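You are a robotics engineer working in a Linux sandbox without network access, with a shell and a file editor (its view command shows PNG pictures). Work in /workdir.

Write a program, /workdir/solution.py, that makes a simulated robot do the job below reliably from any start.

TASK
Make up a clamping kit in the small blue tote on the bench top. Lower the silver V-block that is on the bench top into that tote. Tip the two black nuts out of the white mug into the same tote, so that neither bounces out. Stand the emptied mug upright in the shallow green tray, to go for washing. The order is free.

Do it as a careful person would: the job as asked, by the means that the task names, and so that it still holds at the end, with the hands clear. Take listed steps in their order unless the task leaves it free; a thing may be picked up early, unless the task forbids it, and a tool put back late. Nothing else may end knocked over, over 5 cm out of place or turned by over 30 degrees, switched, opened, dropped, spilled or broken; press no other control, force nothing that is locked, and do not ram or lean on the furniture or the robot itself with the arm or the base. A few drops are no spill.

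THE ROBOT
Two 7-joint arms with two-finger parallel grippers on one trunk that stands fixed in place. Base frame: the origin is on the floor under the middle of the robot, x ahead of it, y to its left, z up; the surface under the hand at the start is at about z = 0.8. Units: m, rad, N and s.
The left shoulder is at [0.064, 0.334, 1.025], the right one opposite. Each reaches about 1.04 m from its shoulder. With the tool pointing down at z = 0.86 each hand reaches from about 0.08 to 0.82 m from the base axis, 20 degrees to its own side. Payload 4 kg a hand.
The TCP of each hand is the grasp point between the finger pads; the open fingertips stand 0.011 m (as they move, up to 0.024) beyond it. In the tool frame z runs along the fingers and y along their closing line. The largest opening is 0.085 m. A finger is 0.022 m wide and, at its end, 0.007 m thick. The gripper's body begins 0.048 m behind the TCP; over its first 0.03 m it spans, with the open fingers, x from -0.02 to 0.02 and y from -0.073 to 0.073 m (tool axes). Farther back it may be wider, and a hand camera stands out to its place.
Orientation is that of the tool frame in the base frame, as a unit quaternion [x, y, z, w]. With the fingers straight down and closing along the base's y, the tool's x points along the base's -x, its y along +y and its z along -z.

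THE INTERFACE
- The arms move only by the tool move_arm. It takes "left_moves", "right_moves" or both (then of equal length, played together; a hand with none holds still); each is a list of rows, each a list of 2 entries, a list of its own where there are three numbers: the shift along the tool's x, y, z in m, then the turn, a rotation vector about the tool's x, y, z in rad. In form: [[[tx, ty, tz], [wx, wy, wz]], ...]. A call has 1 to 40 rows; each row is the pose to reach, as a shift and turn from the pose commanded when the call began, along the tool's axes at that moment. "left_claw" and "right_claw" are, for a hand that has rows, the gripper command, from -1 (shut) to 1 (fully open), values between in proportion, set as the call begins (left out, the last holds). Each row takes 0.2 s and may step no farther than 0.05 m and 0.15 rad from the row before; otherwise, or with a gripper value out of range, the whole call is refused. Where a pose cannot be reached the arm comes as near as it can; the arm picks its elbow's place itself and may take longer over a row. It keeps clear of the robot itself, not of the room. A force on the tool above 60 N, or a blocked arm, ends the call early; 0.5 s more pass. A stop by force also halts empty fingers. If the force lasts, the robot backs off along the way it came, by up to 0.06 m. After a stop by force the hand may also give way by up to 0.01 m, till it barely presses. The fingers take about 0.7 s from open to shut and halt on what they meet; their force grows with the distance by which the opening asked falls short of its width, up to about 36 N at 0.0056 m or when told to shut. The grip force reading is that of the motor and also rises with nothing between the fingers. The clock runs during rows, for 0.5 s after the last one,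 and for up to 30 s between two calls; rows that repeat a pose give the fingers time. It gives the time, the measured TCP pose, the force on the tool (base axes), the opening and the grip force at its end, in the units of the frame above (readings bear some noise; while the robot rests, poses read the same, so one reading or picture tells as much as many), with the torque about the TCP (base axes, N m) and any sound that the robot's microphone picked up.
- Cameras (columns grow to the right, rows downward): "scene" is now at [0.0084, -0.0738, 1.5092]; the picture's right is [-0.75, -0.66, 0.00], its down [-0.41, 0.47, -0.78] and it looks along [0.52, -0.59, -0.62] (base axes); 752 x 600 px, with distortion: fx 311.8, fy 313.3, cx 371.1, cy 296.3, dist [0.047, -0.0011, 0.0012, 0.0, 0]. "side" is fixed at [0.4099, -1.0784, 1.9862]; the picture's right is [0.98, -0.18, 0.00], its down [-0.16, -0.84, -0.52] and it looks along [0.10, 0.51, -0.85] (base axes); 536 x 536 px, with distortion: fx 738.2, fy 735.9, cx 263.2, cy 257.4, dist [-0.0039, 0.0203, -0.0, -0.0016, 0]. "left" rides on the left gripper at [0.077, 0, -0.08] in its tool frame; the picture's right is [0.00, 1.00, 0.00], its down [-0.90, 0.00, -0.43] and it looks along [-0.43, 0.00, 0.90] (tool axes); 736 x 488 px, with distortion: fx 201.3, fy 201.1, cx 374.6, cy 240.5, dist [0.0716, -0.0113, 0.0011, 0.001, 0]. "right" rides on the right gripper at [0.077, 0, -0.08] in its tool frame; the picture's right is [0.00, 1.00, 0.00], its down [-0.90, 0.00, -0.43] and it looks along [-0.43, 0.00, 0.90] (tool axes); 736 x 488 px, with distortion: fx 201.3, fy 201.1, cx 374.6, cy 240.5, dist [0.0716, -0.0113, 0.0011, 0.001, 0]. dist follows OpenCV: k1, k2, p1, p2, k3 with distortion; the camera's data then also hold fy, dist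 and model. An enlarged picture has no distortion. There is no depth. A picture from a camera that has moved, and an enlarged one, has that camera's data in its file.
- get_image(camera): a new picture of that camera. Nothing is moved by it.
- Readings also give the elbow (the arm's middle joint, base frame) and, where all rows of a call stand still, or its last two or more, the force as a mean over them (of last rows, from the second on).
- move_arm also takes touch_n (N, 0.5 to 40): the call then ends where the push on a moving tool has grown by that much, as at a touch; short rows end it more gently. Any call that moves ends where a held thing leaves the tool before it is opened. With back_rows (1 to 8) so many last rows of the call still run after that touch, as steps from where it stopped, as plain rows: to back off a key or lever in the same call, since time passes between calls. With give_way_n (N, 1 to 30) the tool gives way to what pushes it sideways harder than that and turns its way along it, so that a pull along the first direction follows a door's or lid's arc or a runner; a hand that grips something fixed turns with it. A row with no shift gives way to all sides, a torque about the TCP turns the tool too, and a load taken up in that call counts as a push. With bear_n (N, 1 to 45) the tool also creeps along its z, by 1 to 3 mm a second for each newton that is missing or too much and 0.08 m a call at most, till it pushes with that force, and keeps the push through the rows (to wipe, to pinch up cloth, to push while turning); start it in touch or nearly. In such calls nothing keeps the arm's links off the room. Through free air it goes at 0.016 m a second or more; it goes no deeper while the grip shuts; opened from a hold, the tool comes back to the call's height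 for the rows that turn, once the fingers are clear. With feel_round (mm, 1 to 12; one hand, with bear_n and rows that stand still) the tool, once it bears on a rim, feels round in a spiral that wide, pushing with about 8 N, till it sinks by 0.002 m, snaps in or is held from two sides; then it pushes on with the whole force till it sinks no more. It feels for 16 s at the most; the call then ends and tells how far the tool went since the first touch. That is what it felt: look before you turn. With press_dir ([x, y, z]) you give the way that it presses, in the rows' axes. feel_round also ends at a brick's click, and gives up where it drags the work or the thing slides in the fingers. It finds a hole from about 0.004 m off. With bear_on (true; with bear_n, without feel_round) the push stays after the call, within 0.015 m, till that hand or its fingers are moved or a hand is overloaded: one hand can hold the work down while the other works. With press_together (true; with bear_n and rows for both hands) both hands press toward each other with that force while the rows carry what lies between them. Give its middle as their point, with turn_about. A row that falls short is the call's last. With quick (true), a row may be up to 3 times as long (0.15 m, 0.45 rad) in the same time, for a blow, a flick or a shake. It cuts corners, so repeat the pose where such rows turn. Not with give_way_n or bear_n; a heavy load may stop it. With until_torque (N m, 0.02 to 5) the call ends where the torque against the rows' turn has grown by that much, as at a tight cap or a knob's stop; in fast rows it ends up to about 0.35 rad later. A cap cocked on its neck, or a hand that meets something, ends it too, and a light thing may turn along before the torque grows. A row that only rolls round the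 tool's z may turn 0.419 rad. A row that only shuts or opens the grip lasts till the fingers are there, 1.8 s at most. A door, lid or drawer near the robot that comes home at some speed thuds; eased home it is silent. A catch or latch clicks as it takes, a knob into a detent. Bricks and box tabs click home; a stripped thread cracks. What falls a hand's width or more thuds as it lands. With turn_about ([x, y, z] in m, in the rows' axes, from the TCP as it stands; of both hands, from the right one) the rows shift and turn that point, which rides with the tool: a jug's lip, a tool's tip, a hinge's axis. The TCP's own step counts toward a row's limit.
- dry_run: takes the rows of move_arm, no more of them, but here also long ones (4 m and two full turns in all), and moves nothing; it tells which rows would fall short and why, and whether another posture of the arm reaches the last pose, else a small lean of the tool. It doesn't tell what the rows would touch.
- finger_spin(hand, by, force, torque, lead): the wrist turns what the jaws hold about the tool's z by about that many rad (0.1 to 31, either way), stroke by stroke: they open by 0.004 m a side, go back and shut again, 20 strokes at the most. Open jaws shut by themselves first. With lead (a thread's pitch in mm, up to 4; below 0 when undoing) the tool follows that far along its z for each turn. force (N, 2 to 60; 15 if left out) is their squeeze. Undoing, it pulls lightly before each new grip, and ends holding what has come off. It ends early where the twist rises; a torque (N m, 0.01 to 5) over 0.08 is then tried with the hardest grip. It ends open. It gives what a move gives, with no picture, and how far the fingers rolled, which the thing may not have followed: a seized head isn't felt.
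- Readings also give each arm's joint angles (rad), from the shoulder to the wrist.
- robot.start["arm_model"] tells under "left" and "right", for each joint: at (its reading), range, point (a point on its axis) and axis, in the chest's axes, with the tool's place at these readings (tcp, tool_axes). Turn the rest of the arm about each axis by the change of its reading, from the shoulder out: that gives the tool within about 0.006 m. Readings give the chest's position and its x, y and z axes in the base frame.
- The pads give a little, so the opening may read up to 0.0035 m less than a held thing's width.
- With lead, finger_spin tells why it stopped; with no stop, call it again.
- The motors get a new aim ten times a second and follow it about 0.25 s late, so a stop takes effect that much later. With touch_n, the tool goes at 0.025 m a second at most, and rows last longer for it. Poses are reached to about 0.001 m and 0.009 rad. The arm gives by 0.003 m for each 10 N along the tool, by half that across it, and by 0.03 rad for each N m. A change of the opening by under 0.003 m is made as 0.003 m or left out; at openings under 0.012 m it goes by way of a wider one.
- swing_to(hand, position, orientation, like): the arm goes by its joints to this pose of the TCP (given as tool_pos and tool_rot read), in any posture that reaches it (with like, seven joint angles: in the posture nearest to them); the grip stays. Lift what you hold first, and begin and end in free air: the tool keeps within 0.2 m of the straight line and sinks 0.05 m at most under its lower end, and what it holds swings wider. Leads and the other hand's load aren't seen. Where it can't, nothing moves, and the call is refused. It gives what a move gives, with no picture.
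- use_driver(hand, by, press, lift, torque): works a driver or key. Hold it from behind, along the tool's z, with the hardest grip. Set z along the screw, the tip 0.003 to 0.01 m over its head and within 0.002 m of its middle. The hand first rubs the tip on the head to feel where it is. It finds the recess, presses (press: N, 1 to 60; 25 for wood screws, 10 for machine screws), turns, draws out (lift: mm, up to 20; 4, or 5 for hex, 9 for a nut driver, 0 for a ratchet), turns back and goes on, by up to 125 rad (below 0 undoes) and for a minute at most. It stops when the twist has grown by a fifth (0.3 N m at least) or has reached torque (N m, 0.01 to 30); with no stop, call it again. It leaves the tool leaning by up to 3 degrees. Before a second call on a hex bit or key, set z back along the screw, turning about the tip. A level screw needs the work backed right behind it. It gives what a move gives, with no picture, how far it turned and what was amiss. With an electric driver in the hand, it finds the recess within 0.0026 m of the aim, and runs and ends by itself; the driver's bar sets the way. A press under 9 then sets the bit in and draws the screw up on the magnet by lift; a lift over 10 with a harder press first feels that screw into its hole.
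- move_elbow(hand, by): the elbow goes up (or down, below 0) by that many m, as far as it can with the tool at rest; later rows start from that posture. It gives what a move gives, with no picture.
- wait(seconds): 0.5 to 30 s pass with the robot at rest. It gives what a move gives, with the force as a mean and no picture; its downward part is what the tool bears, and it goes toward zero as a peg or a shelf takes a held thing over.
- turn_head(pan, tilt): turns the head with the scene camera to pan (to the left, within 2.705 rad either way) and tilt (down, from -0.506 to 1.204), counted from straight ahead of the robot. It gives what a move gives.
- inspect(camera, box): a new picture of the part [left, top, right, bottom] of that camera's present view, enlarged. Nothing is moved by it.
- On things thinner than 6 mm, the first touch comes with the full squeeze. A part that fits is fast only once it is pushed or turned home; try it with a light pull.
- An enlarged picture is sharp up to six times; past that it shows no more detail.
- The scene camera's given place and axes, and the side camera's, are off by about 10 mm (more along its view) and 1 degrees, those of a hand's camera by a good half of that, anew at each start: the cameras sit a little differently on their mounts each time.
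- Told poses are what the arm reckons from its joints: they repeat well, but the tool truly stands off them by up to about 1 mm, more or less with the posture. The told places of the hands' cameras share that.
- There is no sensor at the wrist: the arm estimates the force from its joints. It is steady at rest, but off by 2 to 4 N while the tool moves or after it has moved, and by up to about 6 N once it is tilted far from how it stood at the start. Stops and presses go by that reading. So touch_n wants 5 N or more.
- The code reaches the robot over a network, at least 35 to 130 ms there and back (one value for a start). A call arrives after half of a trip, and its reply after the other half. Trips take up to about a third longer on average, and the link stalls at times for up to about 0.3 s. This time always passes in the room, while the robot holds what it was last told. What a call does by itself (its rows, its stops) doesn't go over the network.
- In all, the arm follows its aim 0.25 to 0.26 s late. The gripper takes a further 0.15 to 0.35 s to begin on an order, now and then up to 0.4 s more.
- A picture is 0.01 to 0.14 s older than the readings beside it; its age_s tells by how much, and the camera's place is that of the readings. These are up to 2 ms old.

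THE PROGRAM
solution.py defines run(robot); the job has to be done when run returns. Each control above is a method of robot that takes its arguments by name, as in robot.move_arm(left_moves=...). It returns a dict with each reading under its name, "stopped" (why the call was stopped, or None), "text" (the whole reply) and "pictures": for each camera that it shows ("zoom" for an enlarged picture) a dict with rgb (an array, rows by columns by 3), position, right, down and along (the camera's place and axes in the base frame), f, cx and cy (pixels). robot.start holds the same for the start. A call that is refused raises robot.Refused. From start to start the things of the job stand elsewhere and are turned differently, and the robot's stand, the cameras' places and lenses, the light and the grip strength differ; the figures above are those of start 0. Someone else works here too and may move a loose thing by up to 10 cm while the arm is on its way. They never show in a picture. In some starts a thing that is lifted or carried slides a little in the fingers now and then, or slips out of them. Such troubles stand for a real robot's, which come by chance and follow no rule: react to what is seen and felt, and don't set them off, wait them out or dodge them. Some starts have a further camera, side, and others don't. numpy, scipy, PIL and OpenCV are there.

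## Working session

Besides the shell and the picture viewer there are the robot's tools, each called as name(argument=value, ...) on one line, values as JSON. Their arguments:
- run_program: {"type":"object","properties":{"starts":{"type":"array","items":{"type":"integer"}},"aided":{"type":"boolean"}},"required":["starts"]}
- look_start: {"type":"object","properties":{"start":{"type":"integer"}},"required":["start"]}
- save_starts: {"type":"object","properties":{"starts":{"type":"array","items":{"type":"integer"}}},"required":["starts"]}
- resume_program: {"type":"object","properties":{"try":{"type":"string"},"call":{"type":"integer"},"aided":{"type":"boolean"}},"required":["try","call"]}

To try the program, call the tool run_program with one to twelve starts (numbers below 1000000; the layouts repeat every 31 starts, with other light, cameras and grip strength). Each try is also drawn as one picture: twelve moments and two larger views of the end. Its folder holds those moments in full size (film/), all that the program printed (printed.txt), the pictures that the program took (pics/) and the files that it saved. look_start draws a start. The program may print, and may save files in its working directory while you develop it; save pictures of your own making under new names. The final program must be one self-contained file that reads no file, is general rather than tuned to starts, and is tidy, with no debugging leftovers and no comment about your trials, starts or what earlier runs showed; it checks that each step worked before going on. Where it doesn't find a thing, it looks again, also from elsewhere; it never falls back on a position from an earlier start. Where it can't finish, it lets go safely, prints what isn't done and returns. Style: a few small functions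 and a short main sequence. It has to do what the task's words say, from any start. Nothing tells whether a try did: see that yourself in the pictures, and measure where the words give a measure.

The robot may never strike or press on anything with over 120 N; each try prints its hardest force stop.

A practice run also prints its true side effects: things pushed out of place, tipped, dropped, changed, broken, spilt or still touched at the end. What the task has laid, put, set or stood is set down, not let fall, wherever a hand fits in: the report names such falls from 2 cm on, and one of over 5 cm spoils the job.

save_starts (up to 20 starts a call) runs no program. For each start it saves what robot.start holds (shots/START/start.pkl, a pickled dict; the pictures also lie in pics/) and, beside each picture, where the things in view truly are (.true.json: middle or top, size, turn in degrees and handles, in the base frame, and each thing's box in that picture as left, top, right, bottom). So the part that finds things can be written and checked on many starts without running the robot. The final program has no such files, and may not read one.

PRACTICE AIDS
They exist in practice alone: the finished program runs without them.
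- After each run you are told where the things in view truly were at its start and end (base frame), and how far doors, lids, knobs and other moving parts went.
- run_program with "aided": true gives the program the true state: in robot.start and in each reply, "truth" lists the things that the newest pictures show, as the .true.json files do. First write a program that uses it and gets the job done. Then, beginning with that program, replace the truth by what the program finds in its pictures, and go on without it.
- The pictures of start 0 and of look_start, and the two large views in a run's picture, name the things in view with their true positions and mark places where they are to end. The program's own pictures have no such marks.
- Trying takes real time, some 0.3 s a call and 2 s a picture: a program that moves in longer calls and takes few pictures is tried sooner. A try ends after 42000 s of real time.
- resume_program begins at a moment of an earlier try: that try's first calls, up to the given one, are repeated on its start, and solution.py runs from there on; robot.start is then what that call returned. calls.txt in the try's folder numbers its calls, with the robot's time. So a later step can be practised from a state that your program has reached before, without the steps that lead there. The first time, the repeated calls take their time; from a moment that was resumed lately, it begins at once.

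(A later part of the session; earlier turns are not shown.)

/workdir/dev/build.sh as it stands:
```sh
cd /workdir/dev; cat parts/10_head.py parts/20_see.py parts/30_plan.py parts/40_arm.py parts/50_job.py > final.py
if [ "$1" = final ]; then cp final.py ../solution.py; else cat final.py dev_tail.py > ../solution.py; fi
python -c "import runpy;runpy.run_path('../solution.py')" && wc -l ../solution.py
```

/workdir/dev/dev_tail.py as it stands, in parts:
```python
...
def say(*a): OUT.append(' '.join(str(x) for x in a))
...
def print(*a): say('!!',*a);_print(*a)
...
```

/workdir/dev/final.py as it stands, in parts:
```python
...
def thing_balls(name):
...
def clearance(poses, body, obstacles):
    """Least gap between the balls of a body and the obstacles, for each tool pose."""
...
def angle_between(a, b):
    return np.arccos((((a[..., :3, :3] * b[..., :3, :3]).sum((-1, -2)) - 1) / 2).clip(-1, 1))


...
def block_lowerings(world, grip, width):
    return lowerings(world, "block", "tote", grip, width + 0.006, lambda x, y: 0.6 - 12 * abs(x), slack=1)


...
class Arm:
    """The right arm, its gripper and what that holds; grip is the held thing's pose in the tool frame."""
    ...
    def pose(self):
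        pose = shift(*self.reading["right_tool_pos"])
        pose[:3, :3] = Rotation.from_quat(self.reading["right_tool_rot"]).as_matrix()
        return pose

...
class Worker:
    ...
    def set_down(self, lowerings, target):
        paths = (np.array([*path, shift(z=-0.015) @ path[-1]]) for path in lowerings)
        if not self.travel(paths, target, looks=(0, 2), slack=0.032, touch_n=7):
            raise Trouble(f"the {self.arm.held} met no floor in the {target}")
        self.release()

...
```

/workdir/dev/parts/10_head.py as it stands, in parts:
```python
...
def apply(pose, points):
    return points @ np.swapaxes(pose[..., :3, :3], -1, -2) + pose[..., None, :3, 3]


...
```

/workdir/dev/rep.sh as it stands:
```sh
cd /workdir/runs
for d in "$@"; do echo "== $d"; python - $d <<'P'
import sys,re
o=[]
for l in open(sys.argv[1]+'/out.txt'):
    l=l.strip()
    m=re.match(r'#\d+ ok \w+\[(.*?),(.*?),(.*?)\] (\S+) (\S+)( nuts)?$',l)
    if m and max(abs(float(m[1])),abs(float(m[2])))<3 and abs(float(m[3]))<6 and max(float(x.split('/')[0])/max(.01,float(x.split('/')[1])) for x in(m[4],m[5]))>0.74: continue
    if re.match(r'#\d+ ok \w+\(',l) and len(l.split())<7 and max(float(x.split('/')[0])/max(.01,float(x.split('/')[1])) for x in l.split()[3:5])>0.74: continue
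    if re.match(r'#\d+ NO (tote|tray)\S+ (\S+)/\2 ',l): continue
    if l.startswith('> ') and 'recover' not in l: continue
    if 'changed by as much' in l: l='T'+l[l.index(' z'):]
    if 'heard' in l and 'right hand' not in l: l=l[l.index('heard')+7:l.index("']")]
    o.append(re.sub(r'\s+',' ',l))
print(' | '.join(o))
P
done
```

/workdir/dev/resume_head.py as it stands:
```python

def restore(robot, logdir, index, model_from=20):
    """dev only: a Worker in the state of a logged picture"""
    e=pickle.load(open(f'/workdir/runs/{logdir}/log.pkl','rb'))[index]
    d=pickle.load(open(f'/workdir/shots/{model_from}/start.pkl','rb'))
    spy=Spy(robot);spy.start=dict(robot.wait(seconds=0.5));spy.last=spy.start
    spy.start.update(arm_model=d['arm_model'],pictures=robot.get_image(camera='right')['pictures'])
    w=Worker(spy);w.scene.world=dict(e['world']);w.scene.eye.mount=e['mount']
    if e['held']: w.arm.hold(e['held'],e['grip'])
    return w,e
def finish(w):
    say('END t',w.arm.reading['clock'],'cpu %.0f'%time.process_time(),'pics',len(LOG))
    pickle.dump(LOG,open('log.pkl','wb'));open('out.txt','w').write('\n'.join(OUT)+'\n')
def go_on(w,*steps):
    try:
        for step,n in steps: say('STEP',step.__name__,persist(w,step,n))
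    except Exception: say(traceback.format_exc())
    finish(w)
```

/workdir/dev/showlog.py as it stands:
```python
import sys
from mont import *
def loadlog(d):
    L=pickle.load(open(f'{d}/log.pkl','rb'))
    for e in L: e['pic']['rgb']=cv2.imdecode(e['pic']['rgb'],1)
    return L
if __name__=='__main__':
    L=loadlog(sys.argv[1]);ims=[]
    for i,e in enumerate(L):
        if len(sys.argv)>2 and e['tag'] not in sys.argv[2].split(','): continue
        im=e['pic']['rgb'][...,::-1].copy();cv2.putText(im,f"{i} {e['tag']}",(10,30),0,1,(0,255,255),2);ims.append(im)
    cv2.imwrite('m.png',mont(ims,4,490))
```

resume_program(try="020_start71", call=128, aided=true)

```text
start 71: the program ran to its end; ended at 424 s after 167 calls; force stops 0; side effects: none; picture: runs/027_start71/film.png
truly, at the start (base frame, m): vee block middle [0.861, -0.688, 0.82], turned 77.0 degrees; small parts tote middle [0.387, -0.588, 0.85], turned 31.0 degrees; mug middle [0.51, -0.396, 0.847], turned -90.0 degrees; tee nut middle [0.51, -0.394, 0.816], turned -90.0 degrees; flange nut middle [0.51, -0.362, 0.815], turned -90.0 degrees; finished parts tote top [0.747, -0.433, 0.805], turned 180.0 degrees; die block middle [0.49, -0.048, 0.81], turned -88.0 degrees; die block middle [0.41, -0.049, 0.81], turned -88.0 degrees; die block middle [0.49, 0.04, 0.81], turned -88.0 degrees; die block middle [0.41, 0.041, 0.81], turned -93.0 degrees; die block middle [0.49, -0.136, 0.81], turned -89.0 degrees; die block middle [0.41, -0.137, 0.81], turned -90.0 degrees; die block middle [0.49, -0.229, 0.81], turned -86.0 degrees; die block middle [0.411, -0.23, 0.81], turned -91.0 degrees
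truly, at the end (base frame, m): vee block middle [0.406, -0.589, 0.827], turned -32.0 degrees; small parts tote middle [0.387, -0.588, 0.85], turned 31.0 degrees; mug middle [0.782, -0.45, 0.852], turned -54.0 degrees; tee nut middle [0.313, -0.591, 0.819], turned -55.0 degrees; flange nut middle [0.393, -0.639, 0.813], turned 148.0 degrees; finished parts tote top [0.747, -0.433, 0.805], turned -180.0 degrees; grey rag middle [0.363, -0.853, 0.807], its own corners [[0.399, -0.802, 0.801], [0.423, -0.88, 0.809], [0.381, -0.958, 0.801], [0.287, -0.815, 0.761]], 62% lying open; die block middle [0.411, -0.23, 0.81], turned -91.0 degrees
truly, parts that move: grinding room bench first drawer slides from 0 (shut) to 372 (open) mm: 0 at the start, 0 to 0 on the way, 0 at the end
```

```bash
cd /workdir/runs; sh /workdir/dev/rep.sh 027_* | head -c 4000; echo; grep '^>' 027_start71/out.txt | tr '\n' ';' | head -c 1500
```

```text
== 027_start71
#0 ok mug[3.3,-5.1,90.9] 0.00/1.00 0.36/1.00 0.00/1.00 0.75/1.00 nuts | #2 ok mug[3.7,-0.2,90.6] 0.22/1.00 0.50/1.00 0.92/1.00 0.92/1.00 nuts | end az-74 lean24 roll11 gap 34 | width 0.0763 force 26.1 | #6 held tilt 55 depth 45 nuts 55 [ 2. 1. -0.] | cannot way 0.29 | cannot way 0.31 | cannot way 0.31 | cannot way 0.33 | cannot way 0.33 | cannot way 0.35 | #7 NO tote[-0.5,-0.1,0.1] 0.15/0.21 0.15/0.21 | thud | end az-116 lean78 roll32 foot 0.9968 gap 15 | #9 held tilt 48 depth 44 empty 48 [2. 1. 0.] | #11 held tilt 22 depth 44 empty 22 [ 0. -1. 1.] | T z 0.859 | end az7 lean57 roll-0 touch foot 0.8086 gap 15 | STEP empty_and_stand_mug True | #16 count 1 | #17 ok tote[3.4,1.4,0.0] 0.79/0.79 0.79/0.79 | #17 count 1 | #18 count 1 | #19 spot True [ 0.598 -0.218 0.8 ] [[0.593, -0.217, 0.809], [0.393, -0.639, 0.813]] | #20 spot True [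 0.598 -0.216 0.8 ] [[0.593, -0.217, 0.809], [0.393, -0.639, 0.813]] | end az57 lean1 roll-0 gap 52 | width 0.0248 force 26.7 | end az0 lean16 roll-0 foot 0.9022 gap -3 | thud | #24 ok mug[0.3,-0.7,1.0] 0.67/1.00 0.67/1.00 nuts | end az4 lean59 roll-0 gap 15 | width 0.0772 force 26.5 | #27 held tilt 0 depth 30 nuts 0 [ 2. -0. 0.] | can here 0.10 | thud | end az76 lean109 roll50 foot 1.0454 gap 13 | #30 held tilt 1 depth 30 empty 1 [ 2. 0. -1.] | #32 held tilt 23 depth 27 empty 22 [ 1. 0. -1.] | T z 0.873 | end az6 lean58 roll-0 touch foot 0.8049 gap 20 | #37 count 2 | STEP gather_nuts True | END t 424.3 cpu 32 pics 38

> locate mug t 192 cpu 0;> locate mug t 193 cpu 1;> pick mug t 206 cpu 1;> pour  t 230 cpu 4;> locate tray t 265 cpu 16;> set_down tray t 269 cpu 17;> locate mug t 289 cpu 19;> pick nut t 311 cpu 20;> locate mug t 342 cpu 23;> pick mug t 343 cpu 23;> pour  t 364 cpu 26;> locate tray t 394 cpu 29;> set_down tray t 397 cpu 30;> locate mug t 418 cpu 32;
```

View /workdir/runs/027_start71/film.png

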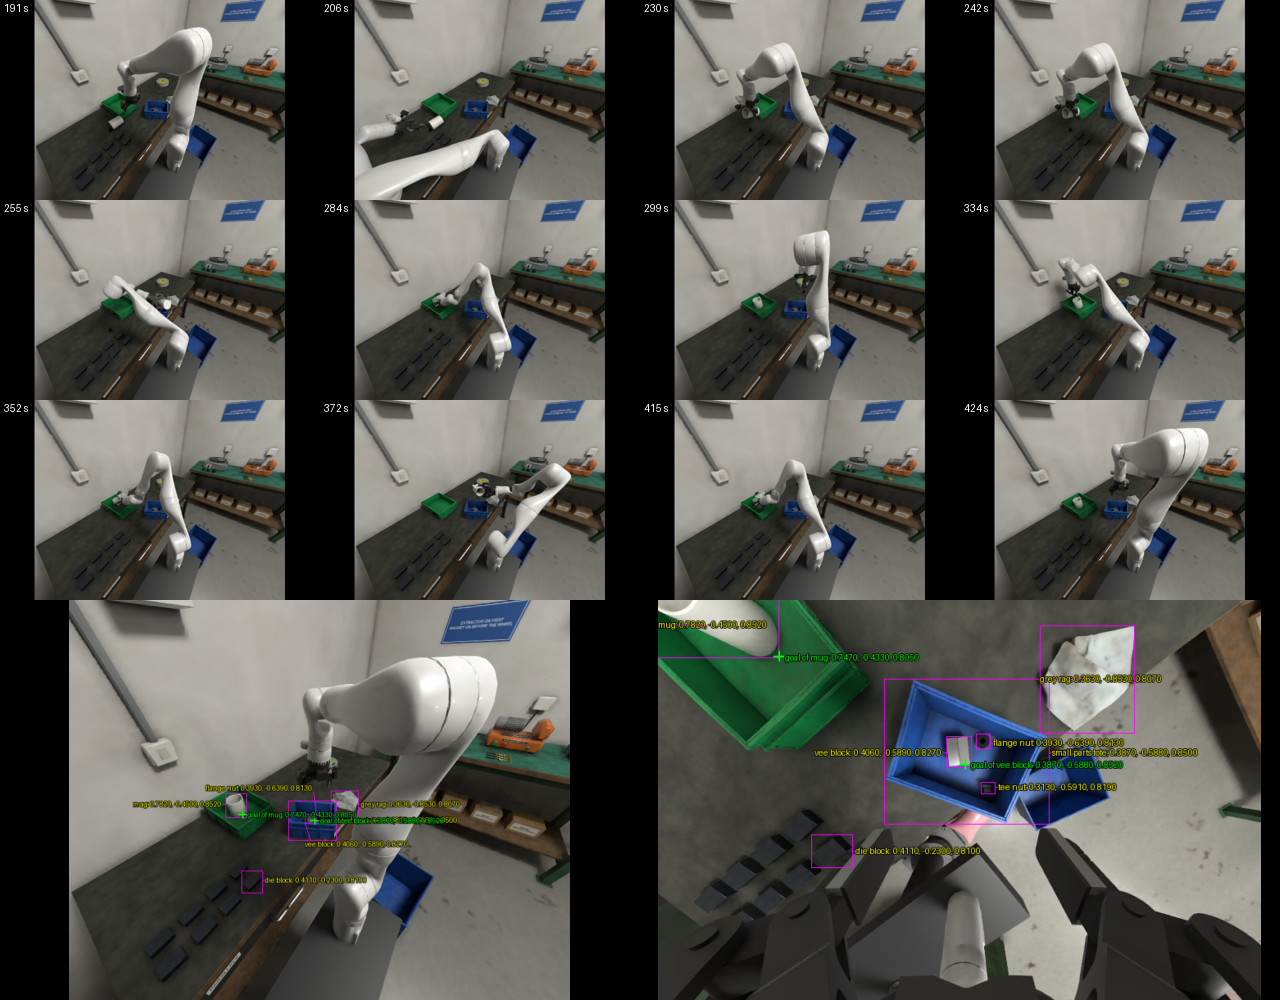

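```bash
cd /workdir/dev; rm -rf parts_v2; cp -r parts parts_v2; sh build.sh
```

```text
1265 ../solution.py
```

run_program(starts=[86,87,88,89,90,91,92], aided=true)

```text
start 86: the program ran to its end; ended at 237 s after 164 calls; force stops 0; side effects: none; picture: runs/028_start86/film.png
truly, at the start (base frame, m): vee block middle [0.894, -0.375, 0.82], turned -178.0 degrees; small parts tote middle [0.722, -0.705, 0.85], turned -53.0 degrees; mug middle [0.51, -0.392, 0.847], turned -90.0 degrees; tee nut middle [0.51, -0.39, 0.816], turned -90.0 degrees; flange nut middle [0.51, -0.358, 0.815], turned -90.0 degrees; finished parts tote top [0.722, -0.204, 0.805], turned 5.0 degrees; die block middle [0.49, -0.043, 0.81], turned -88.0 degrees; die block middle [0.41, -0.044, 0.81], turned -88.0 degrees; die block middle [0.49, 0.045, 0.81], turned -88.0 degrees; die block middle [0.41, 0.045, 0.81], turned -93.0 degrees; die block middle [0.49, -0.132, 0.81], turned -89.0 degrees; die block middle [0.41, -0.133, 0.81], turned -90.0 degrees; die block middle [0.49, -0.225, 0.81], turned -86.0 degrees; die block middle [0.411, -0.225, 0.81], turned -91.0 degrees
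truly, at the end (base frame, m): vee block middle [0.722, -0.689, 0.827], turned -89.0 degrees; small parts tote middle [0.722, -0.705, 0.85], turned -53.0 degrees; mug middle [0.792, -0.226, 0.852], turned -19.0 degrees; tee nut middle [0.808, -0.736, 0.816], turned 111.0 degrees; flange nut middle [0.753, -0.772, 0.817], turned -120.0 degrees; finished parts tote top [0.722, -0.204, 0.805], turned 5.0 degrees; die block middle [0.411, -0.225, 0.81], turned -91.0 degrees; die block middle [0.49, -0.225, 0.81], turned -86.0 degrees; die block middle [0.41, -0.133, 0.81], turned -90.0 degrees; die block middle [0.49, -0.132, 0.81], turned -89.0 degrees
truly, parts that move: grinding room bench first drawer slides from 0 (shut) to 372 (open) mm: 0 at the start, 0 to 0 on the way, 0 at the end; grinding room bench second drawer slides from 0 (shut) to 372 (open) mm: 0 at the start, 0 to 0 on the way, 0 at the end
stow_block: the block slipped out of the fingers
stow_block: the block slipped out of the fingers

start 87: the program ran to its end; ended at 323 s after 227 calls; force stops 0; side effects: none; picture: runs/028_start87/film.png
truly, at the start (base frame, m): vee block middle [0.712, -0.752, 0.82], turned 136.0 degrees; small parts tote middle [0.567, -0.657, 0.85], turned -72.0 degrees; mug middle [0.426, -0.438, 0.847], turned -90.0 degrees; tee nut middle [0.426, -0.436, 0.816], turned -90.0 degrees; flange nut middle [0.426, -0.404, 0.815], turned -90.0 degrees; finished parts tote top [0.753, -0.257, 0.805], turned -79.0 degrees; die block middle [0.406, -0.09, 0.81], turned -88.0 degrees; die block middle [0.326, -0.091, 0.81], turned -88.0 degrees; die block middle [0.405, -0.002, 0.81], turned -88.0 degrees; die block middle [0.325, -0.001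, 0.81], turned -93.0 degrees; die block middle [0.406, -0.179, 0.81], turned -89.0 degrees; die block middle [0.326, -0.179, 0.81], turned -90.0 degrees; die block middle [0.406, -0.271, 0.81], turned -86.0 degrees; die block middle [0.327, -0.272, 0.81], turned -91.0 degrees
truly, at the end (base frame, m): vee block middle [0.586, -0.677, 0.825], turned 163.0 degrees; small parts tote middle [0.567, -0.657, 0.85], turned -72.0 degrees; mug middle [0.803, -0.316, 0.852], turned -29.0 degrees; tee nut middle [0.59, -0.569, 0.816], turned -142.0 degrees; flange nut middle [0.57, -0.621, 0.813], turned -44.0 degrees; finished parts tote top [0.753, -0.257, 0.805], turned -79.0 degrees; die block middle [0.406, -0.271, 0.81], turned -86.0 degrees; die block middle [0.327, -0.272, 0.81], turned -91.0 degrees; die block middle [0.406, -0.179, 0.81], turned -89.0 degrees; die block middle [0.326, -0.179, 0.81], turned -90.0 degrees
truly, parts that move: grinding room bench first drawer slides from 0 (shut) to 372 (open) mm: 0 at the start, 0 to 0 on the way, 0 at the end; grinding room bench second drawer slides from 0 (shut) to 372 (open) mm: 0 at the start, 0 to 0 on the way, 0 at the end
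gather_nuts: a nut is nowhere to be seen
gather_nuts: a nut is nowhere to be seen
gather_nuts: a nut is nowhere to be seen
gather_nuts: a nut is nowhere to be seen
Not done: both nuts in the tote, as far as can be seen.

start 88: the program ran to its end; ended at 180 s after 120 calls; force stops 0; side effects: none; picture: runs/028_start88/film.png
truly, at the start (base frame, m): vee block middle [0.815, -0.54, 0.82], turned -171.0 degrees; small parts tote middle [0.596, -0.8, 0.85], turned 152.0 degrees; mug middle [0.48, -0.438, 0.847], turned -90.0 degrees; tee nut middle [0.48, -0.436, 0.816], turned -90.0 degrees; finished parts tote top [0.77, -0.067, 0.805], turned 33.0 degrees; die block middle [0.46, -0.09, 0.81], turned -88.0 degrees; die block middle [0.459, -0.002, 0.81], turned -88.0 degrees; die block middle [0.38, -0.091, 0.81], turned -89.0 degrees; die block middle [0.379, -0.001, 0.81], turned -93.0 degrees; die block middle [0.46, -0.179, 0.81], turned -89.0 degrees; die block middle [0.38, -0.179, 0.81], turned -90.0 degrees; die block middle [0.381, -0.272, 0.81], turned -91.0 degrees; die block middle [0.46, -0.271, 0.81], turned -86.0 degrees
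truly, at the end (base frame, m): vee block middle [0.583, -0.802, 0.825], turned 97.0 degrees; small parts tote middle [0.598, -0.802, 0.85], turned 151.0 degrees; mug middle [0.815, -0.057, 0.852], turned 18.0 degrees; tee nut middle [0.649, -0.778, 0.814], turned -173.0 degrees; flange nut middle [0.696, -0.796, 0.817], turned -63.0 degrees; finished parts tote top [0.77, -0.067, 0.805], turned 33.0 degrees; die block middle [0.381, -0.272, 0.81], turned -91.0 degrees; die block middle [0.46, -0.271, 0.81], turned -86.0 degrees; die block middle [0.38, -0.179, 0.81], turned -90.0 degrees; die block middle [0.46, -0.179, 0.81], turned -89.0 degrees
truly, parts that move: grinding room bench first drawer slides from 0 (shut) to 372 (open) mm: 0 at the start, 0 to 0 on the way, 0 at the end; grinding room bench second drawer slides from 0 (shut) to 372 (open) mm: 0 at the start, 0 to 0 on the way, 0 at the end

start 89: the program ran to its end; ended at 231 s after 164 calls; force stops 0; side effects: none; picture: runs/028_start89/film.png
truly, at the start (base frame, m): vee block middle [0.766, -0.535, 0.82], turned 137.0 degrees; small parts tote middle [0.562, -0.664, 0.85], turned 68.0 degrees; mug middle [0.51, -0.362, 0.847], turned -90.0 degrees; tee nut middle [0.51, -0.36, 0.816], turned -90.0 degrees; flange nut middle [0.51, -0.328, 0.815], turned -90.0 degrees; finished parts tote top [0.787, -0.112, 0.805], turned -117.0 degrees; die block middle [0.41, -0.104, 0.81], turned -90.0 degrees; die block middle [0.41, -0.015, 0.81], turned -89.0 degrees; die block middle [0.49, -0.103, 0.81], turned -89.0 degrees; die block middle [0.411, -0.196, 0.81], turned -91.0 degrees; die block middle [0.49, -0.014, 0.81], turned -88.0 degrees; die block middle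 [0.41, 0.075, 0.81], turned -93.0 degrees; die block middle [0.49, -0.195, 0.81], turned -86.0 degrees; die block middle [0.49, 0.074, 0.81], turned -88.0 degrees
truly, at the end (base frame, m): vee block middle [0.558, -0.676, 0.825], turned 134.0 degrees; small parts tote middle [0.562, -0.664, 0.85], turned 68.0 degrees; mug middle [0.834, -0.077, 0.852], turned 21.0 degrees; tee nut middle [0.596, -0.6, 0.814], turned 4.0 degrees; flange nut middle [0.637, -0.608, 0.813], turned 3.0 degrees; finished parts tote top [0.787, -0.112, 0.805], turned -117.0 degrees; die block middle [0.411, -0.196, 0.81], turned -91.0 degrees; die block middle [0.49, -0.195, 0.81], turned -86.0 degrees
truly, parts that move: grinding room bench first drawer slides from 0 (shut) to 372 (open) mm: 0 at the start, 0 to 0 on the way, 0 at the end; grinding room bench second drawer slides from 0 (shut) to 372 (open) mm: 0 at the start, 0 to 0 on the way, 0 at the end
stow_block: the block slipped out of the fingers
The mug has slid and hangs by its rim; it is set down to be taken anew.

start 90: the program ran to its end; ended at 190 s after 122 calls; force stops 0; side effects: none; picture: runs/028_start90/film.png
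truly, at the start (base frame, m): vee block middle [0.785, -0.378, 0.82], turned -4.0 degrees; small parts tote middle [0.504, -0.761, 0.85], turned 89.0 degrees; mug middle [0.514, -0.488, 0.847], turned -90.0 degrees; tee nut middle [0.514, -0.486, 0.816], turned -90.0 degrees; finished parts tote top [0.703, -0.224, 0.805], turned -172.0 degrees; die block middle [0.494, -0.052, 0.81], turned -88.0 degrees; die block middle [0.414, -0.051, 0.81], turned -93.0 degrees; die block middle [0.494, -0.14, 0.81], turned -88.0 degrees; die block middle [0.415, -0.141, 0.81], turned -89.0 degrees; die block middle [0.495, -0.229, 0.81], turned -89.0 degrees; die block middle [0.415, -0.229, 0.81], turned -90.0 degrees; die block middle [0.416, -0.322, 0.81], turned -91.0 degrees; die block middle [0.494, -0.321, 0.81], turned -86.0 degrees
truly, at the end (base frame, m): vee block middle [0.498, -0.785, 0.825], turned -122.0 degrees; small parts tote middle [0.507, -0.762, 0.85], turned 87.0 degrees; mug middle [0.768, -0.244, 0.852], turned -27.0 degrees; tee nut middle [0.553, -0.712, 0.819], turned 129.0 degrees; flange nut middle [0.544, -0.78, 0.817], turned -99.0 degrees; finished parts tote top [0.703, -0.224, 0.805], turned -172.0 degrees; die block middle [0.416, -0.322, 0.81], turned -91.0 degrees; die block middle [0.494, -0.321, 0.81], turned -86.0 degrees; die block middle [0.415, -0.229, 0.81], turned -90.0 degrees; die block middle [0.495, -0.229, 0.81], turned -89.0 degrees; die block middle [0.415, -0.141, 0.81], turned -89.0 degrees; die block middle [0.494, -0.14, 0.81], turned -88.0 degrees
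truly, parts that move: grinding room bench first drawer slides from 0 (shut) to 372 (open) mm: 0 at the start, 0 to 0 on the way, 0 at the end; grinding room bench second drawer slides from 0 (shut) to 372 (open) mm: 0 at the start, 0 to 0 on the way, 0 at the end

start 91: the program ran to its end; ended at 176 s after 120 calls; force stops 0; side effects: none; picture: runs/028_start91/film.png
truly, at the start (base frame, m): vee block middle [0.667, -0.492, 0.82], turned 15.0 degrees; small parts tote middle [0.667, -0.636, 0.85], turned -167.0 degrees; mug middle [0.46, -0.353, 0.847], turned -90.0 degrees; tee nut middle [0.46, -0.351, 0.816], turned -90.0 degrees; flange nut middle [0.46, -0.319, 0.815], turned -90.0 degrees; finished parts tote top [0.636, -0.086, 0.805], turned -171.0 degrees; die block middle [0.44, -0.005, 0.81], turned -88.0 degrees; die block middle [0.44, 0.083, 0.81], turned -88.0 degrees; die block middle [0.44, -0.094, 0.81], turned -89.0 degrees; die block middle [0.36, -0.006, 0.81], turned -89.0 degrees; die block middle [0.36, 0.084, 0.81], turned -93.0 degrees; die block middle [0.36, -0.095, 0.81], turned -90.0 degrees; finished parts tote middle [0.636, -0.086, 0.84], turned -171.0 degrees; die block middle [0.44, -0.186, 0.81], turned -86.0 degrees; die block middle [0.361, -0.187, 0.81], turned -91.0 degrees
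truly, at the end (base frame, m): vee block middle [0.654, -0.641, 0.825], turned -135.0 degrees; small parts tote middle [0.668, -0.636, 0.85], turned -167.0 degrees; mug middle [0.686, -0.05, 0.852], turned 18.0 degrees; tee nut middle [0.72, -0.603, 0.814], turned 56.0 degrees; flange nut middle [0.727, -0.668, 0.813], turned 129.0 degrees; finished parts tote top [0.636, -0.086, 0.805], turned -171.0 degrees; die block middle [0.361, -0.187, 0.81], turned -91.0 degrees; die block middle [0.44, -0.186, 0.81], turned -86.0 degrees
truly, parts that move: grinding room bench first drawer slides from 0 (shut) to 372 (open) mm: 0 at the start, 0 to 0 on the way, 0 at the end; grinding room bench second drawer slides from 0 (shut) to 372 (open) mm: 0 at the start, 0 to 0 on the way, 0 at the end

start 92: the program ran to its end; ended at 259 s after 155 calls; force stops 0; side effects: none; picture: runs/028_start92/film.png
truly, at the start (base frame, m): vee block middle [0.938, -0.065, 0.82], turned 165.0 degrees; small parts tote middle [0.934, -0.309, 0.85], turned 45.0 degrees; mug middle [0.735, -0.154, 0.847], turned -45.0 degrees; tee nut middle [0.733, -0.153, 0.816], turned -45.0 degrees; flange nut middle [0.711, -0.131, 0.815], turned -45.0 degrees; finished parts tote top [0.747, 0.207, 0.805], turned -20.0 degrees; die block middle [0.355, 0.084, 0.81], turned -48.0 degrees; die block middle [0.411, 0.14, 0.81], turned -43.0 degrees; die block middle [0.418, 0.021, 0.81], turned -43.0 degrees; die block middle [0.474, 0.078, 0.81], turned -42.0 degrees; die block middle [0.481, -0.042, 0.81], turned -45.0 degrees; die block middle [0.537, 0.015, 0.81], turned -44.0 degrees; die block middle [0.547, -0.107, 0.81], turned -46.0 degrees; die block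 middle [0.602, -0.051, 0.81], turned -41.0 degrees
truly, at the end (base frame, m): vee block middle [0.956, -0.265, 0.825], turned 173.0 degrees; small parts tote middle [0.917, -0.297, 0.85], turned 50.0 degrees; mug middle [0.749, 0.195, 0.852], turned 10.0 degrees; tee nut middle [0.873, -0.361, 0.819], turned 21.0 degrees; flange nut middle [0.875, -0.282, 0.817], turned -171.0 degrees; finished parts tote top [0.747, 0.207, 0.805], turned -20.0 degrees
truly, parts that move: grinding room bench first drawer slides from 0 (shut) to 372 (open) mm: 0 at the start, 0 to 0 on the way, 0 at the end
stow_block: the block met no floor in the tote
stow_block: the tote seemed to have been moved
stow_block: the block met no floor in the tote
```

```bash
cd /workdir/runs; sh /workdir/dev/rep.sh 028_start86 028_start88 028_start89 028_start90 028_start91 028_start92 | cut -c1-2200; sh /workdir/dev/rep.sh 028_start87 | cut -c1-1200
```

```text
== 028_start86
survey tote[1.2,1.6,0.2] tray[-0.1,2.1,0.5] mug[0.4,0.9,-2.0] wall(0.920,-0.780,0) block[-2.0,3.0,4.0] mount [ 1.5 -3.9 -3.9 0.4 0.2 -3.1] | end az5 lean35 roll-0 gap 15 | width 0.044 force 44.9 | . 4 (right hand): the held thing left the tool; the commanded ['heard: thud'] w 0.0 F [-0.1, 0.5, -0.6] z 0.962 | !! stow_block: the block slipped out of the fingers | > recover t 76 cpu 9 | ~~ block moved by [-85. -87.] tilt 90 | #12 ok block[1.7,1.1,-0.6] 0.28/1.00 0.44/1.00 0.00/1.00 0.88/1.00 | #14 ok block[1.9,1.4,-2.5] 0.38/1.00 0.38/1.00 0.84/1.00 0.84/1.00 | #15 ok block[1.7,0.4,0.4] 0.41/1.00 0.41/1.00 0.88/1.00 0.88/1.00 | #16 NO block[1.7,0.4,0.4] 0.34/1.00 0.28/1.00 0.59/1.00 0.59/1.00 | end az-40 lean17 roll0 gap 61 | width 0.0396 force 44.8 | . 10 (right hand): the held thing left the tool; the commanded [] w 0.0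 F [-0.8, 0.5, -1.1] z 0.957 | !! stow_block: the block slipped out of the fingers | > recover t 100 cpu 11 | ~~ block moved by [-37. 44.] tilt 90 | #17 ok block[0.9,2.2,3.5] 0.12/1.00 0.38/1.00 0.16/1.00 0.94/1.00 | #19 NO block[0.9,2.2,3.5] 0.41/1.00 0.38/1.00 0.75/1.00 0.75/1.00 | #20 ok block[1.9,2.9,1.3] 0.44/1.00 0.41/1.00 0.78/1.00 0.75/1.00 | #21 ok block[1.8,2.5,2.6] 0.41/1.00 0.41/1.00 0.78/1.00 0.75/1.00 | end az30 lean15 roll0 gap 57 | width 0.0503 force 44.2 | T z 0.839 | end az25 lean11 roll1 touch foot 0.8071 gap 11 | #24 ok block[1.0,1.5,0.0] 0.34/1.00 0.34/1.00 1.00/1.00 1.00/1.00 | end az-74 lean69 roll-0 gap 16 | width 0.0781 force 44.1 | #31 held tilt 0 depth 45 nuts 0 [-1. -1. -1.] | thud | end az-54 lean75 roll33 foot 1.0012 gap 14 | #34 held tilt 1 depth 44 empty 2 [-4. -1. -1.] | #36 held tilt 32 depth 44 empty 32 [ 1. -3. -0.] | T z 0.862 | end az-28 lean66 roll0 touch foot 0.8109 gap 16 | #41 count 1 | #42 count 2 | END t 236.9 cpu 24 pics 43 elbow 1.16
== 028_start88
survey tote[0.0,0.8,0.4] tray[0.3,-0.6,0.5] mug[0.1,-1.2,-2.0] wall(0.920,-0.690,0) block[-1.0,0.0,-3.0] mount [ 3. 2.1 -6.4 -3.2 4.3 8.6] | end az26 lean22 roll-0 gap 75 | width 0.044 force 36.9 | T z 0.842 | end az-40 lean11 roll-0 touch foot 0.8099 gap 14 | end az-75 lean69 roll-0 gap 119 | width 0.0772 force 36.5 | #21 held tilt 1 depth 32 nuts 1 [-2. -2. -1.] | thud, thud | end az-51 lean89 roll46 foot 1.0020 gap 12 | #24 held tilt 3 depth 31 empty 3 [-2. -3. -3.] | #26 held tilt 30 depth 33 empty 31 [ 3. -1. -2.] | T z 0.870 | end az-2 lean65 roll-0 touch foot 0.8081 gap 19 | #31 count 2 | END t 180.1 cpu 17 pics 32 elbow 1.19
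== 028_start89
survey tote[-0.7,0.4,0.0] tray[-0.6,0.0,0.2] mug[-0.9,-1.0,-2.0] wall(0.920,-0.720,0) block[-2.0,1.0,1.0] mount [-2.3 -1.6 -1.3 -0.8 -0.9 3. ] | #11 ok block[-0.4,-0.3,-0.2] 0.66/1.00 0.66/1.00 | end az-30 lean8 roll0 gap 50 | width 0.044 force 23.9 | . 10 (right hand): the held thing left the tool; the commanded [] w 0.0056 F [-0.7, 0.1, -1.0] z 0.957 | !! stow_block: the block slipped out of the fingers | > recover t 68 cpu 7 | ~~ block moved by [-29. 5.] tilt 0 | #16 ok block[0.1,-0.6,-0.8] 0.69/1.00 0.69/1.00 | end az-35 lean3 roll-0 gap 31 | width 0.044 force 23.9 | T z 0.841 | end az-4 lean3 roll-0 touch foot 0.8090 gap 16 | end az-74 lean69 roll-0 gap 86 | width 0.0781 force 23.4 | #26 held tilt 0 depth 5 nuts 0 [-1. -2. -3.] | !! The mug has slid and hangs by its rim; it is set down to be taken anew. | T z 0.891 | end az-75 lean69 roll0 gap 86 | width 0.0775 force 23.5 | #32 held tilt 1 depth 42 nuts 1 [ 1. -1. -2.] | thud | end az-59 lean76 roll35 foot 0.9920 gap 14 | #35 held tilt 1 depth 36 empty 1 [ 1. -2. -1.] | #37 held tilt 32 depth 31 empty 34 [ 2. 2. -3.] | T z 0.873 | end az28 lean68 roll0 touch foot 0.8093 gap 18 | #42 count 2 | can way -0.03 | END t 230.6 cpu 24 pics 43 elbow 1.17
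== 028_start90
survey tote[-0.3,-0.1,-0.4] tray[0.6,-0.1,-0.5] mug[0.2,-0.9,2.0] wall(0.880,-0.800,0) block[-1.0,0.0,-2.0] mount [ 2.6 2.1 6.4 1.9 -1.7 2.3] | end az-2 lean11 roll11 gap 29 | width 0.0525 force 43.4 | T z 0.843 | end az-75 lean10 roll10 touch foot 0.8097 gap 17 | end az-61 lean69 roll-0 gap 16 | width 0.078 force 44.1 | #21 held tilt 1 depth 45 nuts 0 [-0. -1. -1.] | can way 0.01 | can here 0.05 | thud, thud | end az-76 lean86 roll44 foot 1.0037 gap 14 | ~~ tote moved by [ 3. -1.] tilt 0 | #24 held tilt 0 depth 45 empty 0 [-1. -2. -0.] | #26 held tilt 32 depth 43 empty 34 [ 3. -1. -3.] | T z 0.856 | end az-22 lean67 roll-0 touch foot 0.8036 gap 12 | #31 count 1 | #32 count 2 | END t 189.7 cpu 33 pics 33 elbow 1.16
== 028_start91
survey tote[-1.4,-0.2,-0.0] tray[-1.3,-0.3,-0.1] mug[-1.3,-1.1,-2.0] wall(0.870,-0.650,0) block[-1.0,0.0,-3.0] mount [-0.3 -2. 2.6 -2.2 1.4 -5.8] | #11 ok block[-0.9,-0.6,-0.3] 0.66/1.00 0.66/1.00 | end az67 lean0 roll0 gap 20 | width 0.0502 force 41.7 | T z 0.838 | end az-175 lean0 roll0 touch foot 0.8051 gap 15 | end az-73 lean69 roll-0 gap 16 | width 0.0775 force 41.9 | #21 held tilt 1 depth 46 nuts 0 [-0. -2. -1.] | thud | end az-47 lean86 roll44 foot 0.9996 gap 13 | #24 held tilt 1 depth 45 empty 0 [-0. -1. -0.] | #26 held tilt 33 depth 45 empty 34 [ 0. 0. -2.] | T z 0.855 | end az13 lean67 roll-0 touch foot 0.8051 gap 11 | #31 count 2 | END t 176.3 cpu 18 pics 32 elbow 1.18
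== 028_start92
survey tote[-0.5,0.3,-0.3] tray[-0.4,0.9,0.2] mug[-0.1,-0.8,1.0] wall(0.910,-0.530,-54) block[-2.0,1.0,3.0] mount [ 0.7 -0.3 -6.4 -4.3 -0.9 -8.2] | cannot way 0.04 | can way 0.03 | can here 0.02 | end az-12 lean58 roll-11 gap 15 | width 0.0441 force 38.7 | can way 0.04 | can here 0.04 | end az-23 lean31 roll-2 foot 0.8146 gap -0 | !! stow_block: the block met no floor in the tote | > recover t 94 cpu 20 | can way 0.02 | can here 0.02 | ~~ tote moved by [-10. 7.] tilt 0 | !! stow_block: the tote seemed to have been moved | > recover t 106 cpu 28 | can way 0.06 | can here 0.06 | end az-25 lean29 roll-0 foot 0.8156 gap 1 | !! stow_block: the block met no floor in the tote | > recover t 131 cpu 36 | can way -0.01 | can here -0.02 | ~~ tote moved by [-7. 6.] tilt 0 | end az19 lean42 roll-23 touch foot 0.8173 gap -5 | end az-19 lean54 roll0 gap 139 | width 0.0787 force 37.8 | #27 held tilt 0 depth 28 nuts 0 [ 1. -0. -1.] | can way 0.00 | can here -0.03 | thud, thud | end az20 lean100 roll-47 foot 1.0458 gap 14 | #30 held tilt 3 depth 20 empty 3 [ 4. 1. -2.] | #32 held tilt 18 depth 21 empty 17 [ 2. 3. -3.] | T z 0.889 | end az23 lean53 roll0 touch foot 0.8148 gap 23 | #37 count 2 | END t 258.6 cpu 70 pics 38 elbow 1.08
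== 028_start87
survey tote[-1.0,0.1,-0.5] tray[-0.4,-0.6,-0.1] mug[-1.0,-0.9,-2.0] wall(0.920,-0.870,0) block[-2.0,0.0,2.0] mount [ 3.8 4.4 -0.9 -1.3 4.5 -8. ] | #11 ok block[-0.5,-0.5,0.1] 0.69/1.00 0.69/1.00 | end az-10 lean10 roll-0 gap 8 | width 0.044 force 37.0 | T z 0.851 | end az15 lean10 roll0 touch foot 0.8128 gap 15 | end az-95 lean69 roll-0 gap 88 | width 0.0775 force 36.2 | #21 held tilt 0 depth 45 nuts 0 [-2. -2. -1.] | thud | thud | end az-34 lean66 roll20 foot 0.9833 gap 14 | #24 held tilt 1 depth 45 empty 1 [-3. -1. -1.] | #26 held tilt 33 depth 46 empty 33 [ 1. -2. -1.] | T z 0.856 | end az-56 lean68 roll-0 touch foot 0.8061 gap 13 | #31 count 1 | #32 count 1 | #33 count 1 | #34 spot False [ 0.567 -0.657 0.8 ] [[0.59, -0.569, 0.816], [0.57, -0.621, 0.813]] | #35 spot False [ 0.752 -0.258 0.8 ] [[0.59, -0.569, 0.816], [0.57, -0.621, 0.813]] | #36 spot False [ 0.567 -0.657 0.8 ] [[0.59, -0.569, 0.816], [0.57, -0.621, 0.813]] | #37 spot False [ 0.752 -0.258 0.8 ] [[0.59, -0.569, 0.816], [0.57, -0.621, 0.813]] | #38 spot False [ 0.567 -0.657 0.8 ] [[0.59, -0.569, 0.816], [0.57, -0.621, 0.813]] | #39 spot False [ 0.752 -0.258 0.8 ] [[0.59, -0.569, 0.816], [0.57, -0.621, 0.813]] | !! g
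```

```bash
cd /workdir/dev; python pics.py 028_start87:31,32,33 028_start92:10,11,12,13,14,15; grep -v ' ok ' ../runs/028_start92/out.txt | sed -n 3,32p | cut -c1-150
```

```text
> locate block t 38 cpu 6
> pick block t 45 cpu 6
  cannot way 0.04
  can way 0.03
  can here 0.02
  end az-12 lean58 roll-11   gap 15
  width 0.0441 force 38.7
> set_down tote t 70 cpu 12
  can way 0.04
  can here 0.04
  end az-23 lean31 roll-2  foot 0.8146 gap -0
!! stow_block: the block met no floor in the tote
> recover  t 94 cpu 20
> set_down tote t 97 cpu 20
  can way 0.02
  can here 0.02
   ~~ tote moved by [-10.   7.] tilt 0
!! stow_block: the tote seemed to have been moved
> recover  t 106 cpu 28
> locate tote t 107 cpu 28
> set_down tote t 109 cpu 28
  can way 0.06
  can here 0.06
  end az-25 lean29 roll-0  foot 0.8156 gap 1
!! stow_block: the block met no floor in the tote
> recover  t 131 cpu 36
> set_down tote t 134 cpu 36
  can way -0.01
  can here -0.02
   ~~ tote moved by [-7.  6.] tilt 0
```

View /workdir/dev/m.png

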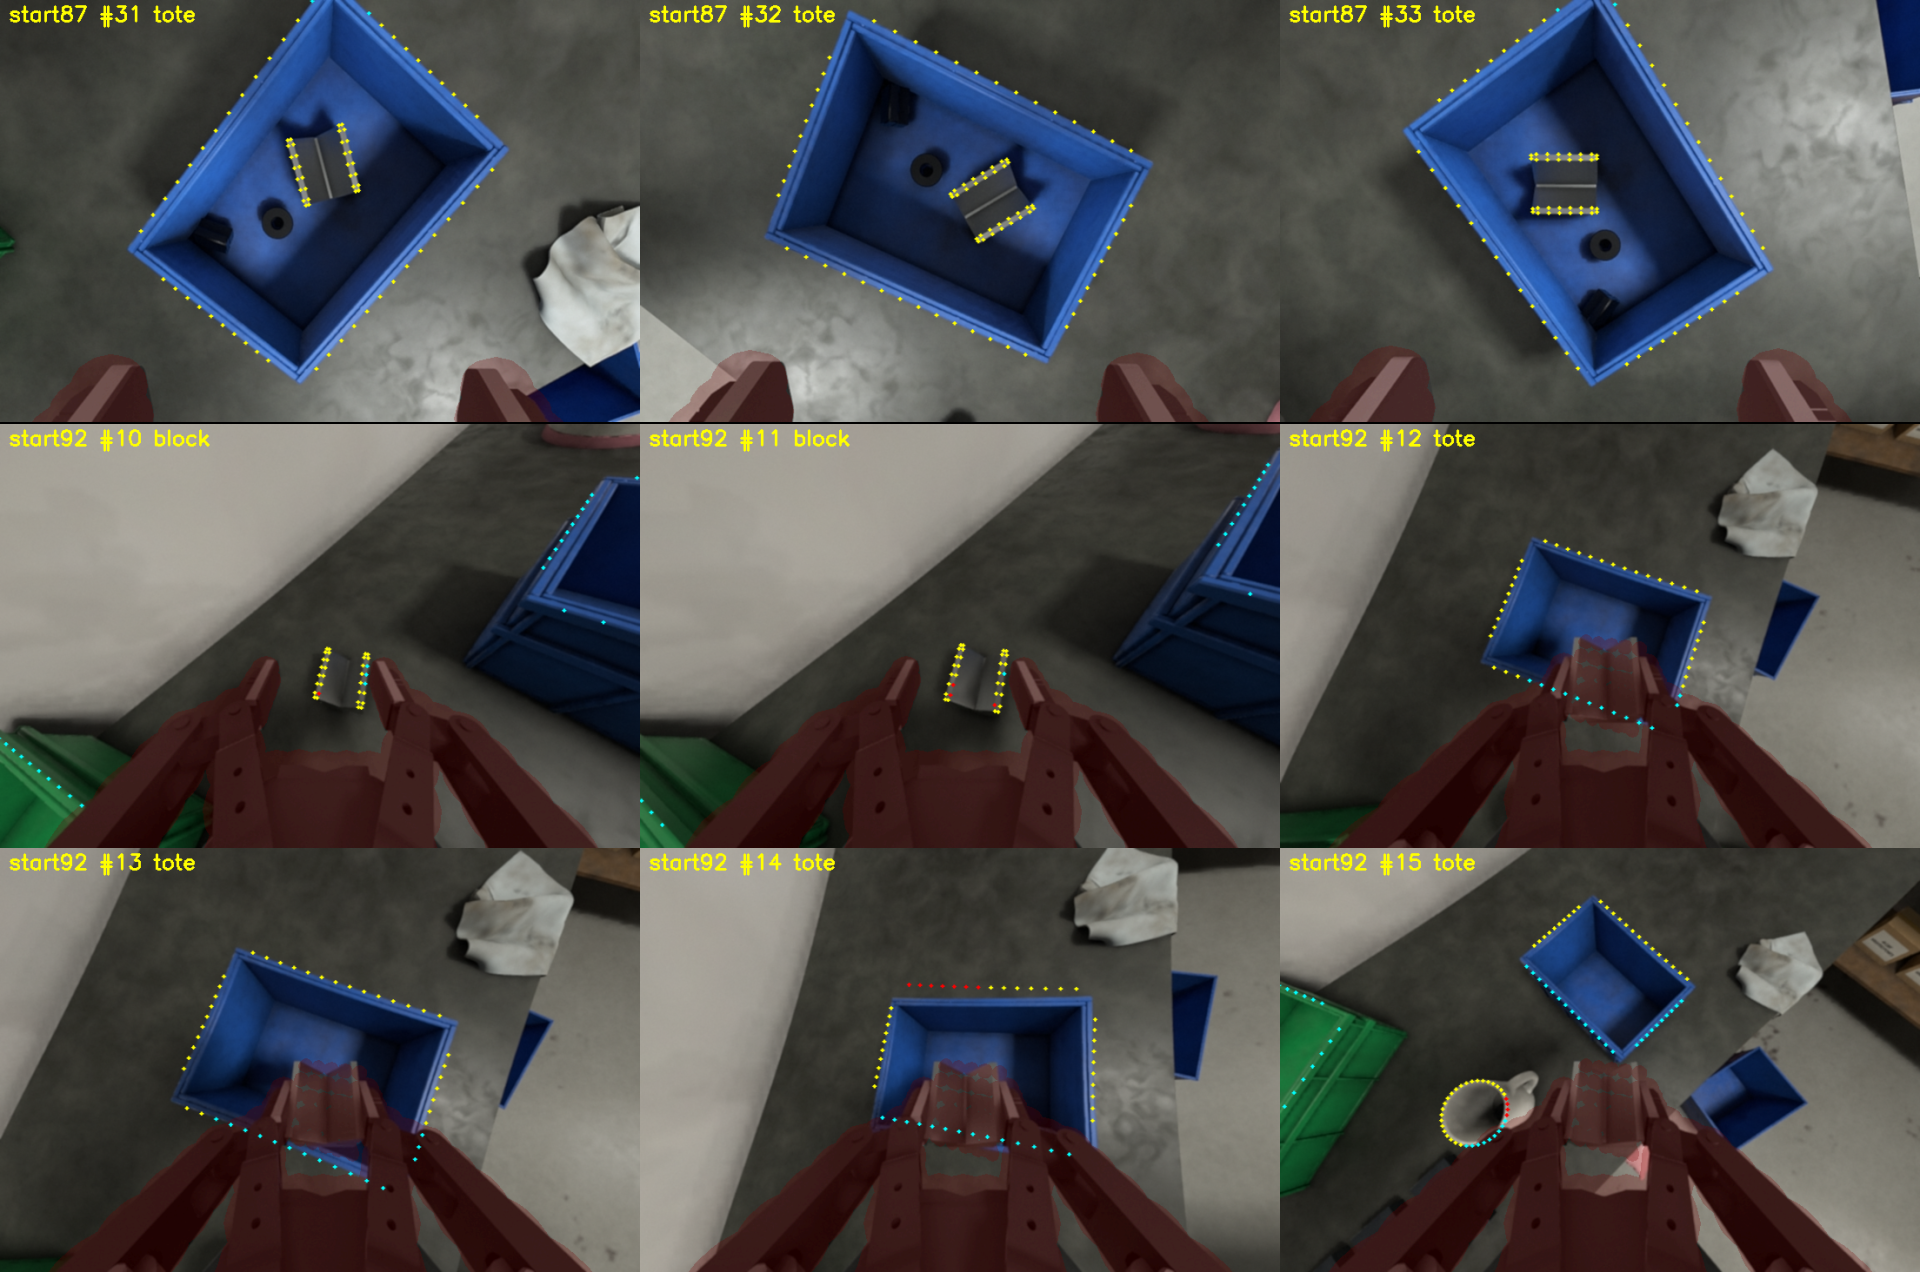

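```bash
cd /workdir/runs/028_start92; ls; awk 'NR>=44 && NR<=62' calls.txt | cut -c1-230; cd /workdir/dev; python - <<'E'
from pics import *
L=loadlog('../runs/028_start92')
for i in (11,12,13,14,16,17,18,19,20):
    e=L[i];t=[t for t in e['truth'] if t['name']=='vee block']
    if e['held']:
        p=e['pose']@e['grip'];print(i,'tcp',e['pose'][:3,3].round(3),'tilt %.0f'%np.degrees(np.arccos(p[2,2])),t and (t[0]['tilt'],((apply(p,np.array([[0,0,.02]]))[0]-t[0]['centre'])*1e3).round()))
    else: print(i,t and (t[0]['tilt'],t[0]['centre']))
E
```

```text
calls.txt
film
film.png
log.pkl
out.txt
pics
printed.txt
solution.py
44 80.3 s move_arm
45 80.3 s dry_run
46 80.4 s get_image
47 82.7 s move_arm
48 84.1 s move_arm
49 84.1 s get_image
50 85.5 s move_arm
51 87.5 s move_arm
52 88.9 s move_arm
53 90.9 s move_arm
54 92.1 s move_arm
55 93.8 s move_arm
56 96.8 s move_arm
57 104.4 s dry_run
58 105.7 s move_arm
59 105.7 s dry_run
60 105.8 s get_image
61 106.9 s move_arm
62 107.0 s dry_run
11 (0, [0.938, -0.065, 0.82])
12 tcp [ 0.887 -0.3    0.976] tilt 29 (27, array([-3., -1., -2.]))
13 tcp [ 0.897 -0.305  0.942] tilt 29 (28, array([-4., -1., -2.]))
14 tcp [ 0.896 -0.279  0.962] tilt 22 (23, array([-3., -0., -4.]))
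16 tcp [ 0.881 -0.296  0.978] tilt 30 (22, array([-3., -1., -0.]))
17 tcp [ 0.89  -0.3    0.942] tilt 31 (23, array([-3., -0., -0.]))
18 tcp [ 0.916 -0.26   0.966] tilt 23 (27, array([-2., -1., -1.]))
19 tcp [ 0.926 -0.262  0.94 ] tilt 23 (27, array([-2., -2., -1.]))
20 (0, [0.956, -0.265, 0.825])
```

```bash
cd /workdir/dev; awk 'NR>=38 && NR<=44' ../runs/028_start92/calls.txt | tr '\n' ';'; cat > p6.py <<'E'
def run(robot):
    w,e=restore(robot,'028_start92',12)
    old=Arm.follow
    def f(self,keys,**k):
        o=old(self,keys,**k);r=self.reading
        say('F',o and o[:40],'miss',((self.pose-keys[-1])[:3,3]*1e3).round(1),'ang %.3f'%angle_between(self.pose,keys[-1]),'F',r['right_ft_force'],'T',r['right_ft_torque'],'low %.4f'%(apply(self.pose@self.grip,thing_balls('block')[:,:3])[:,2].min()-.003 if self.held else 0),'gap %.0f'%(1e3*clearance(self.pose[None],self.body,self.W)[0]),[l[:200] for l in r['text'].split('\n') if 'short' in l or 'near' in l])
        return o
    Arm.follow=f;Arm.W=w.scene.world
    try: w.set_down(block_lowerings(w.scene.world,w.arm.grip,w.arm.width),'tote')
    except Exception: say(traceback.format_exc()[-200:])
    say(w.arm.reading['text'][:900],w.arm.limits.T.round(2).tolist())
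    finish(w)
E
cat final.py dev_tail.py resume_head.py p6.py > ../solution.py
```

```text
38 60.7 s get_image;39 62.4 s move_arm;40 63.8 s move_arm;41 66.0 s move_arm;42 69.9 s move_arm;43 77.4 s dry_run;44 80.3 s move_arm;
```

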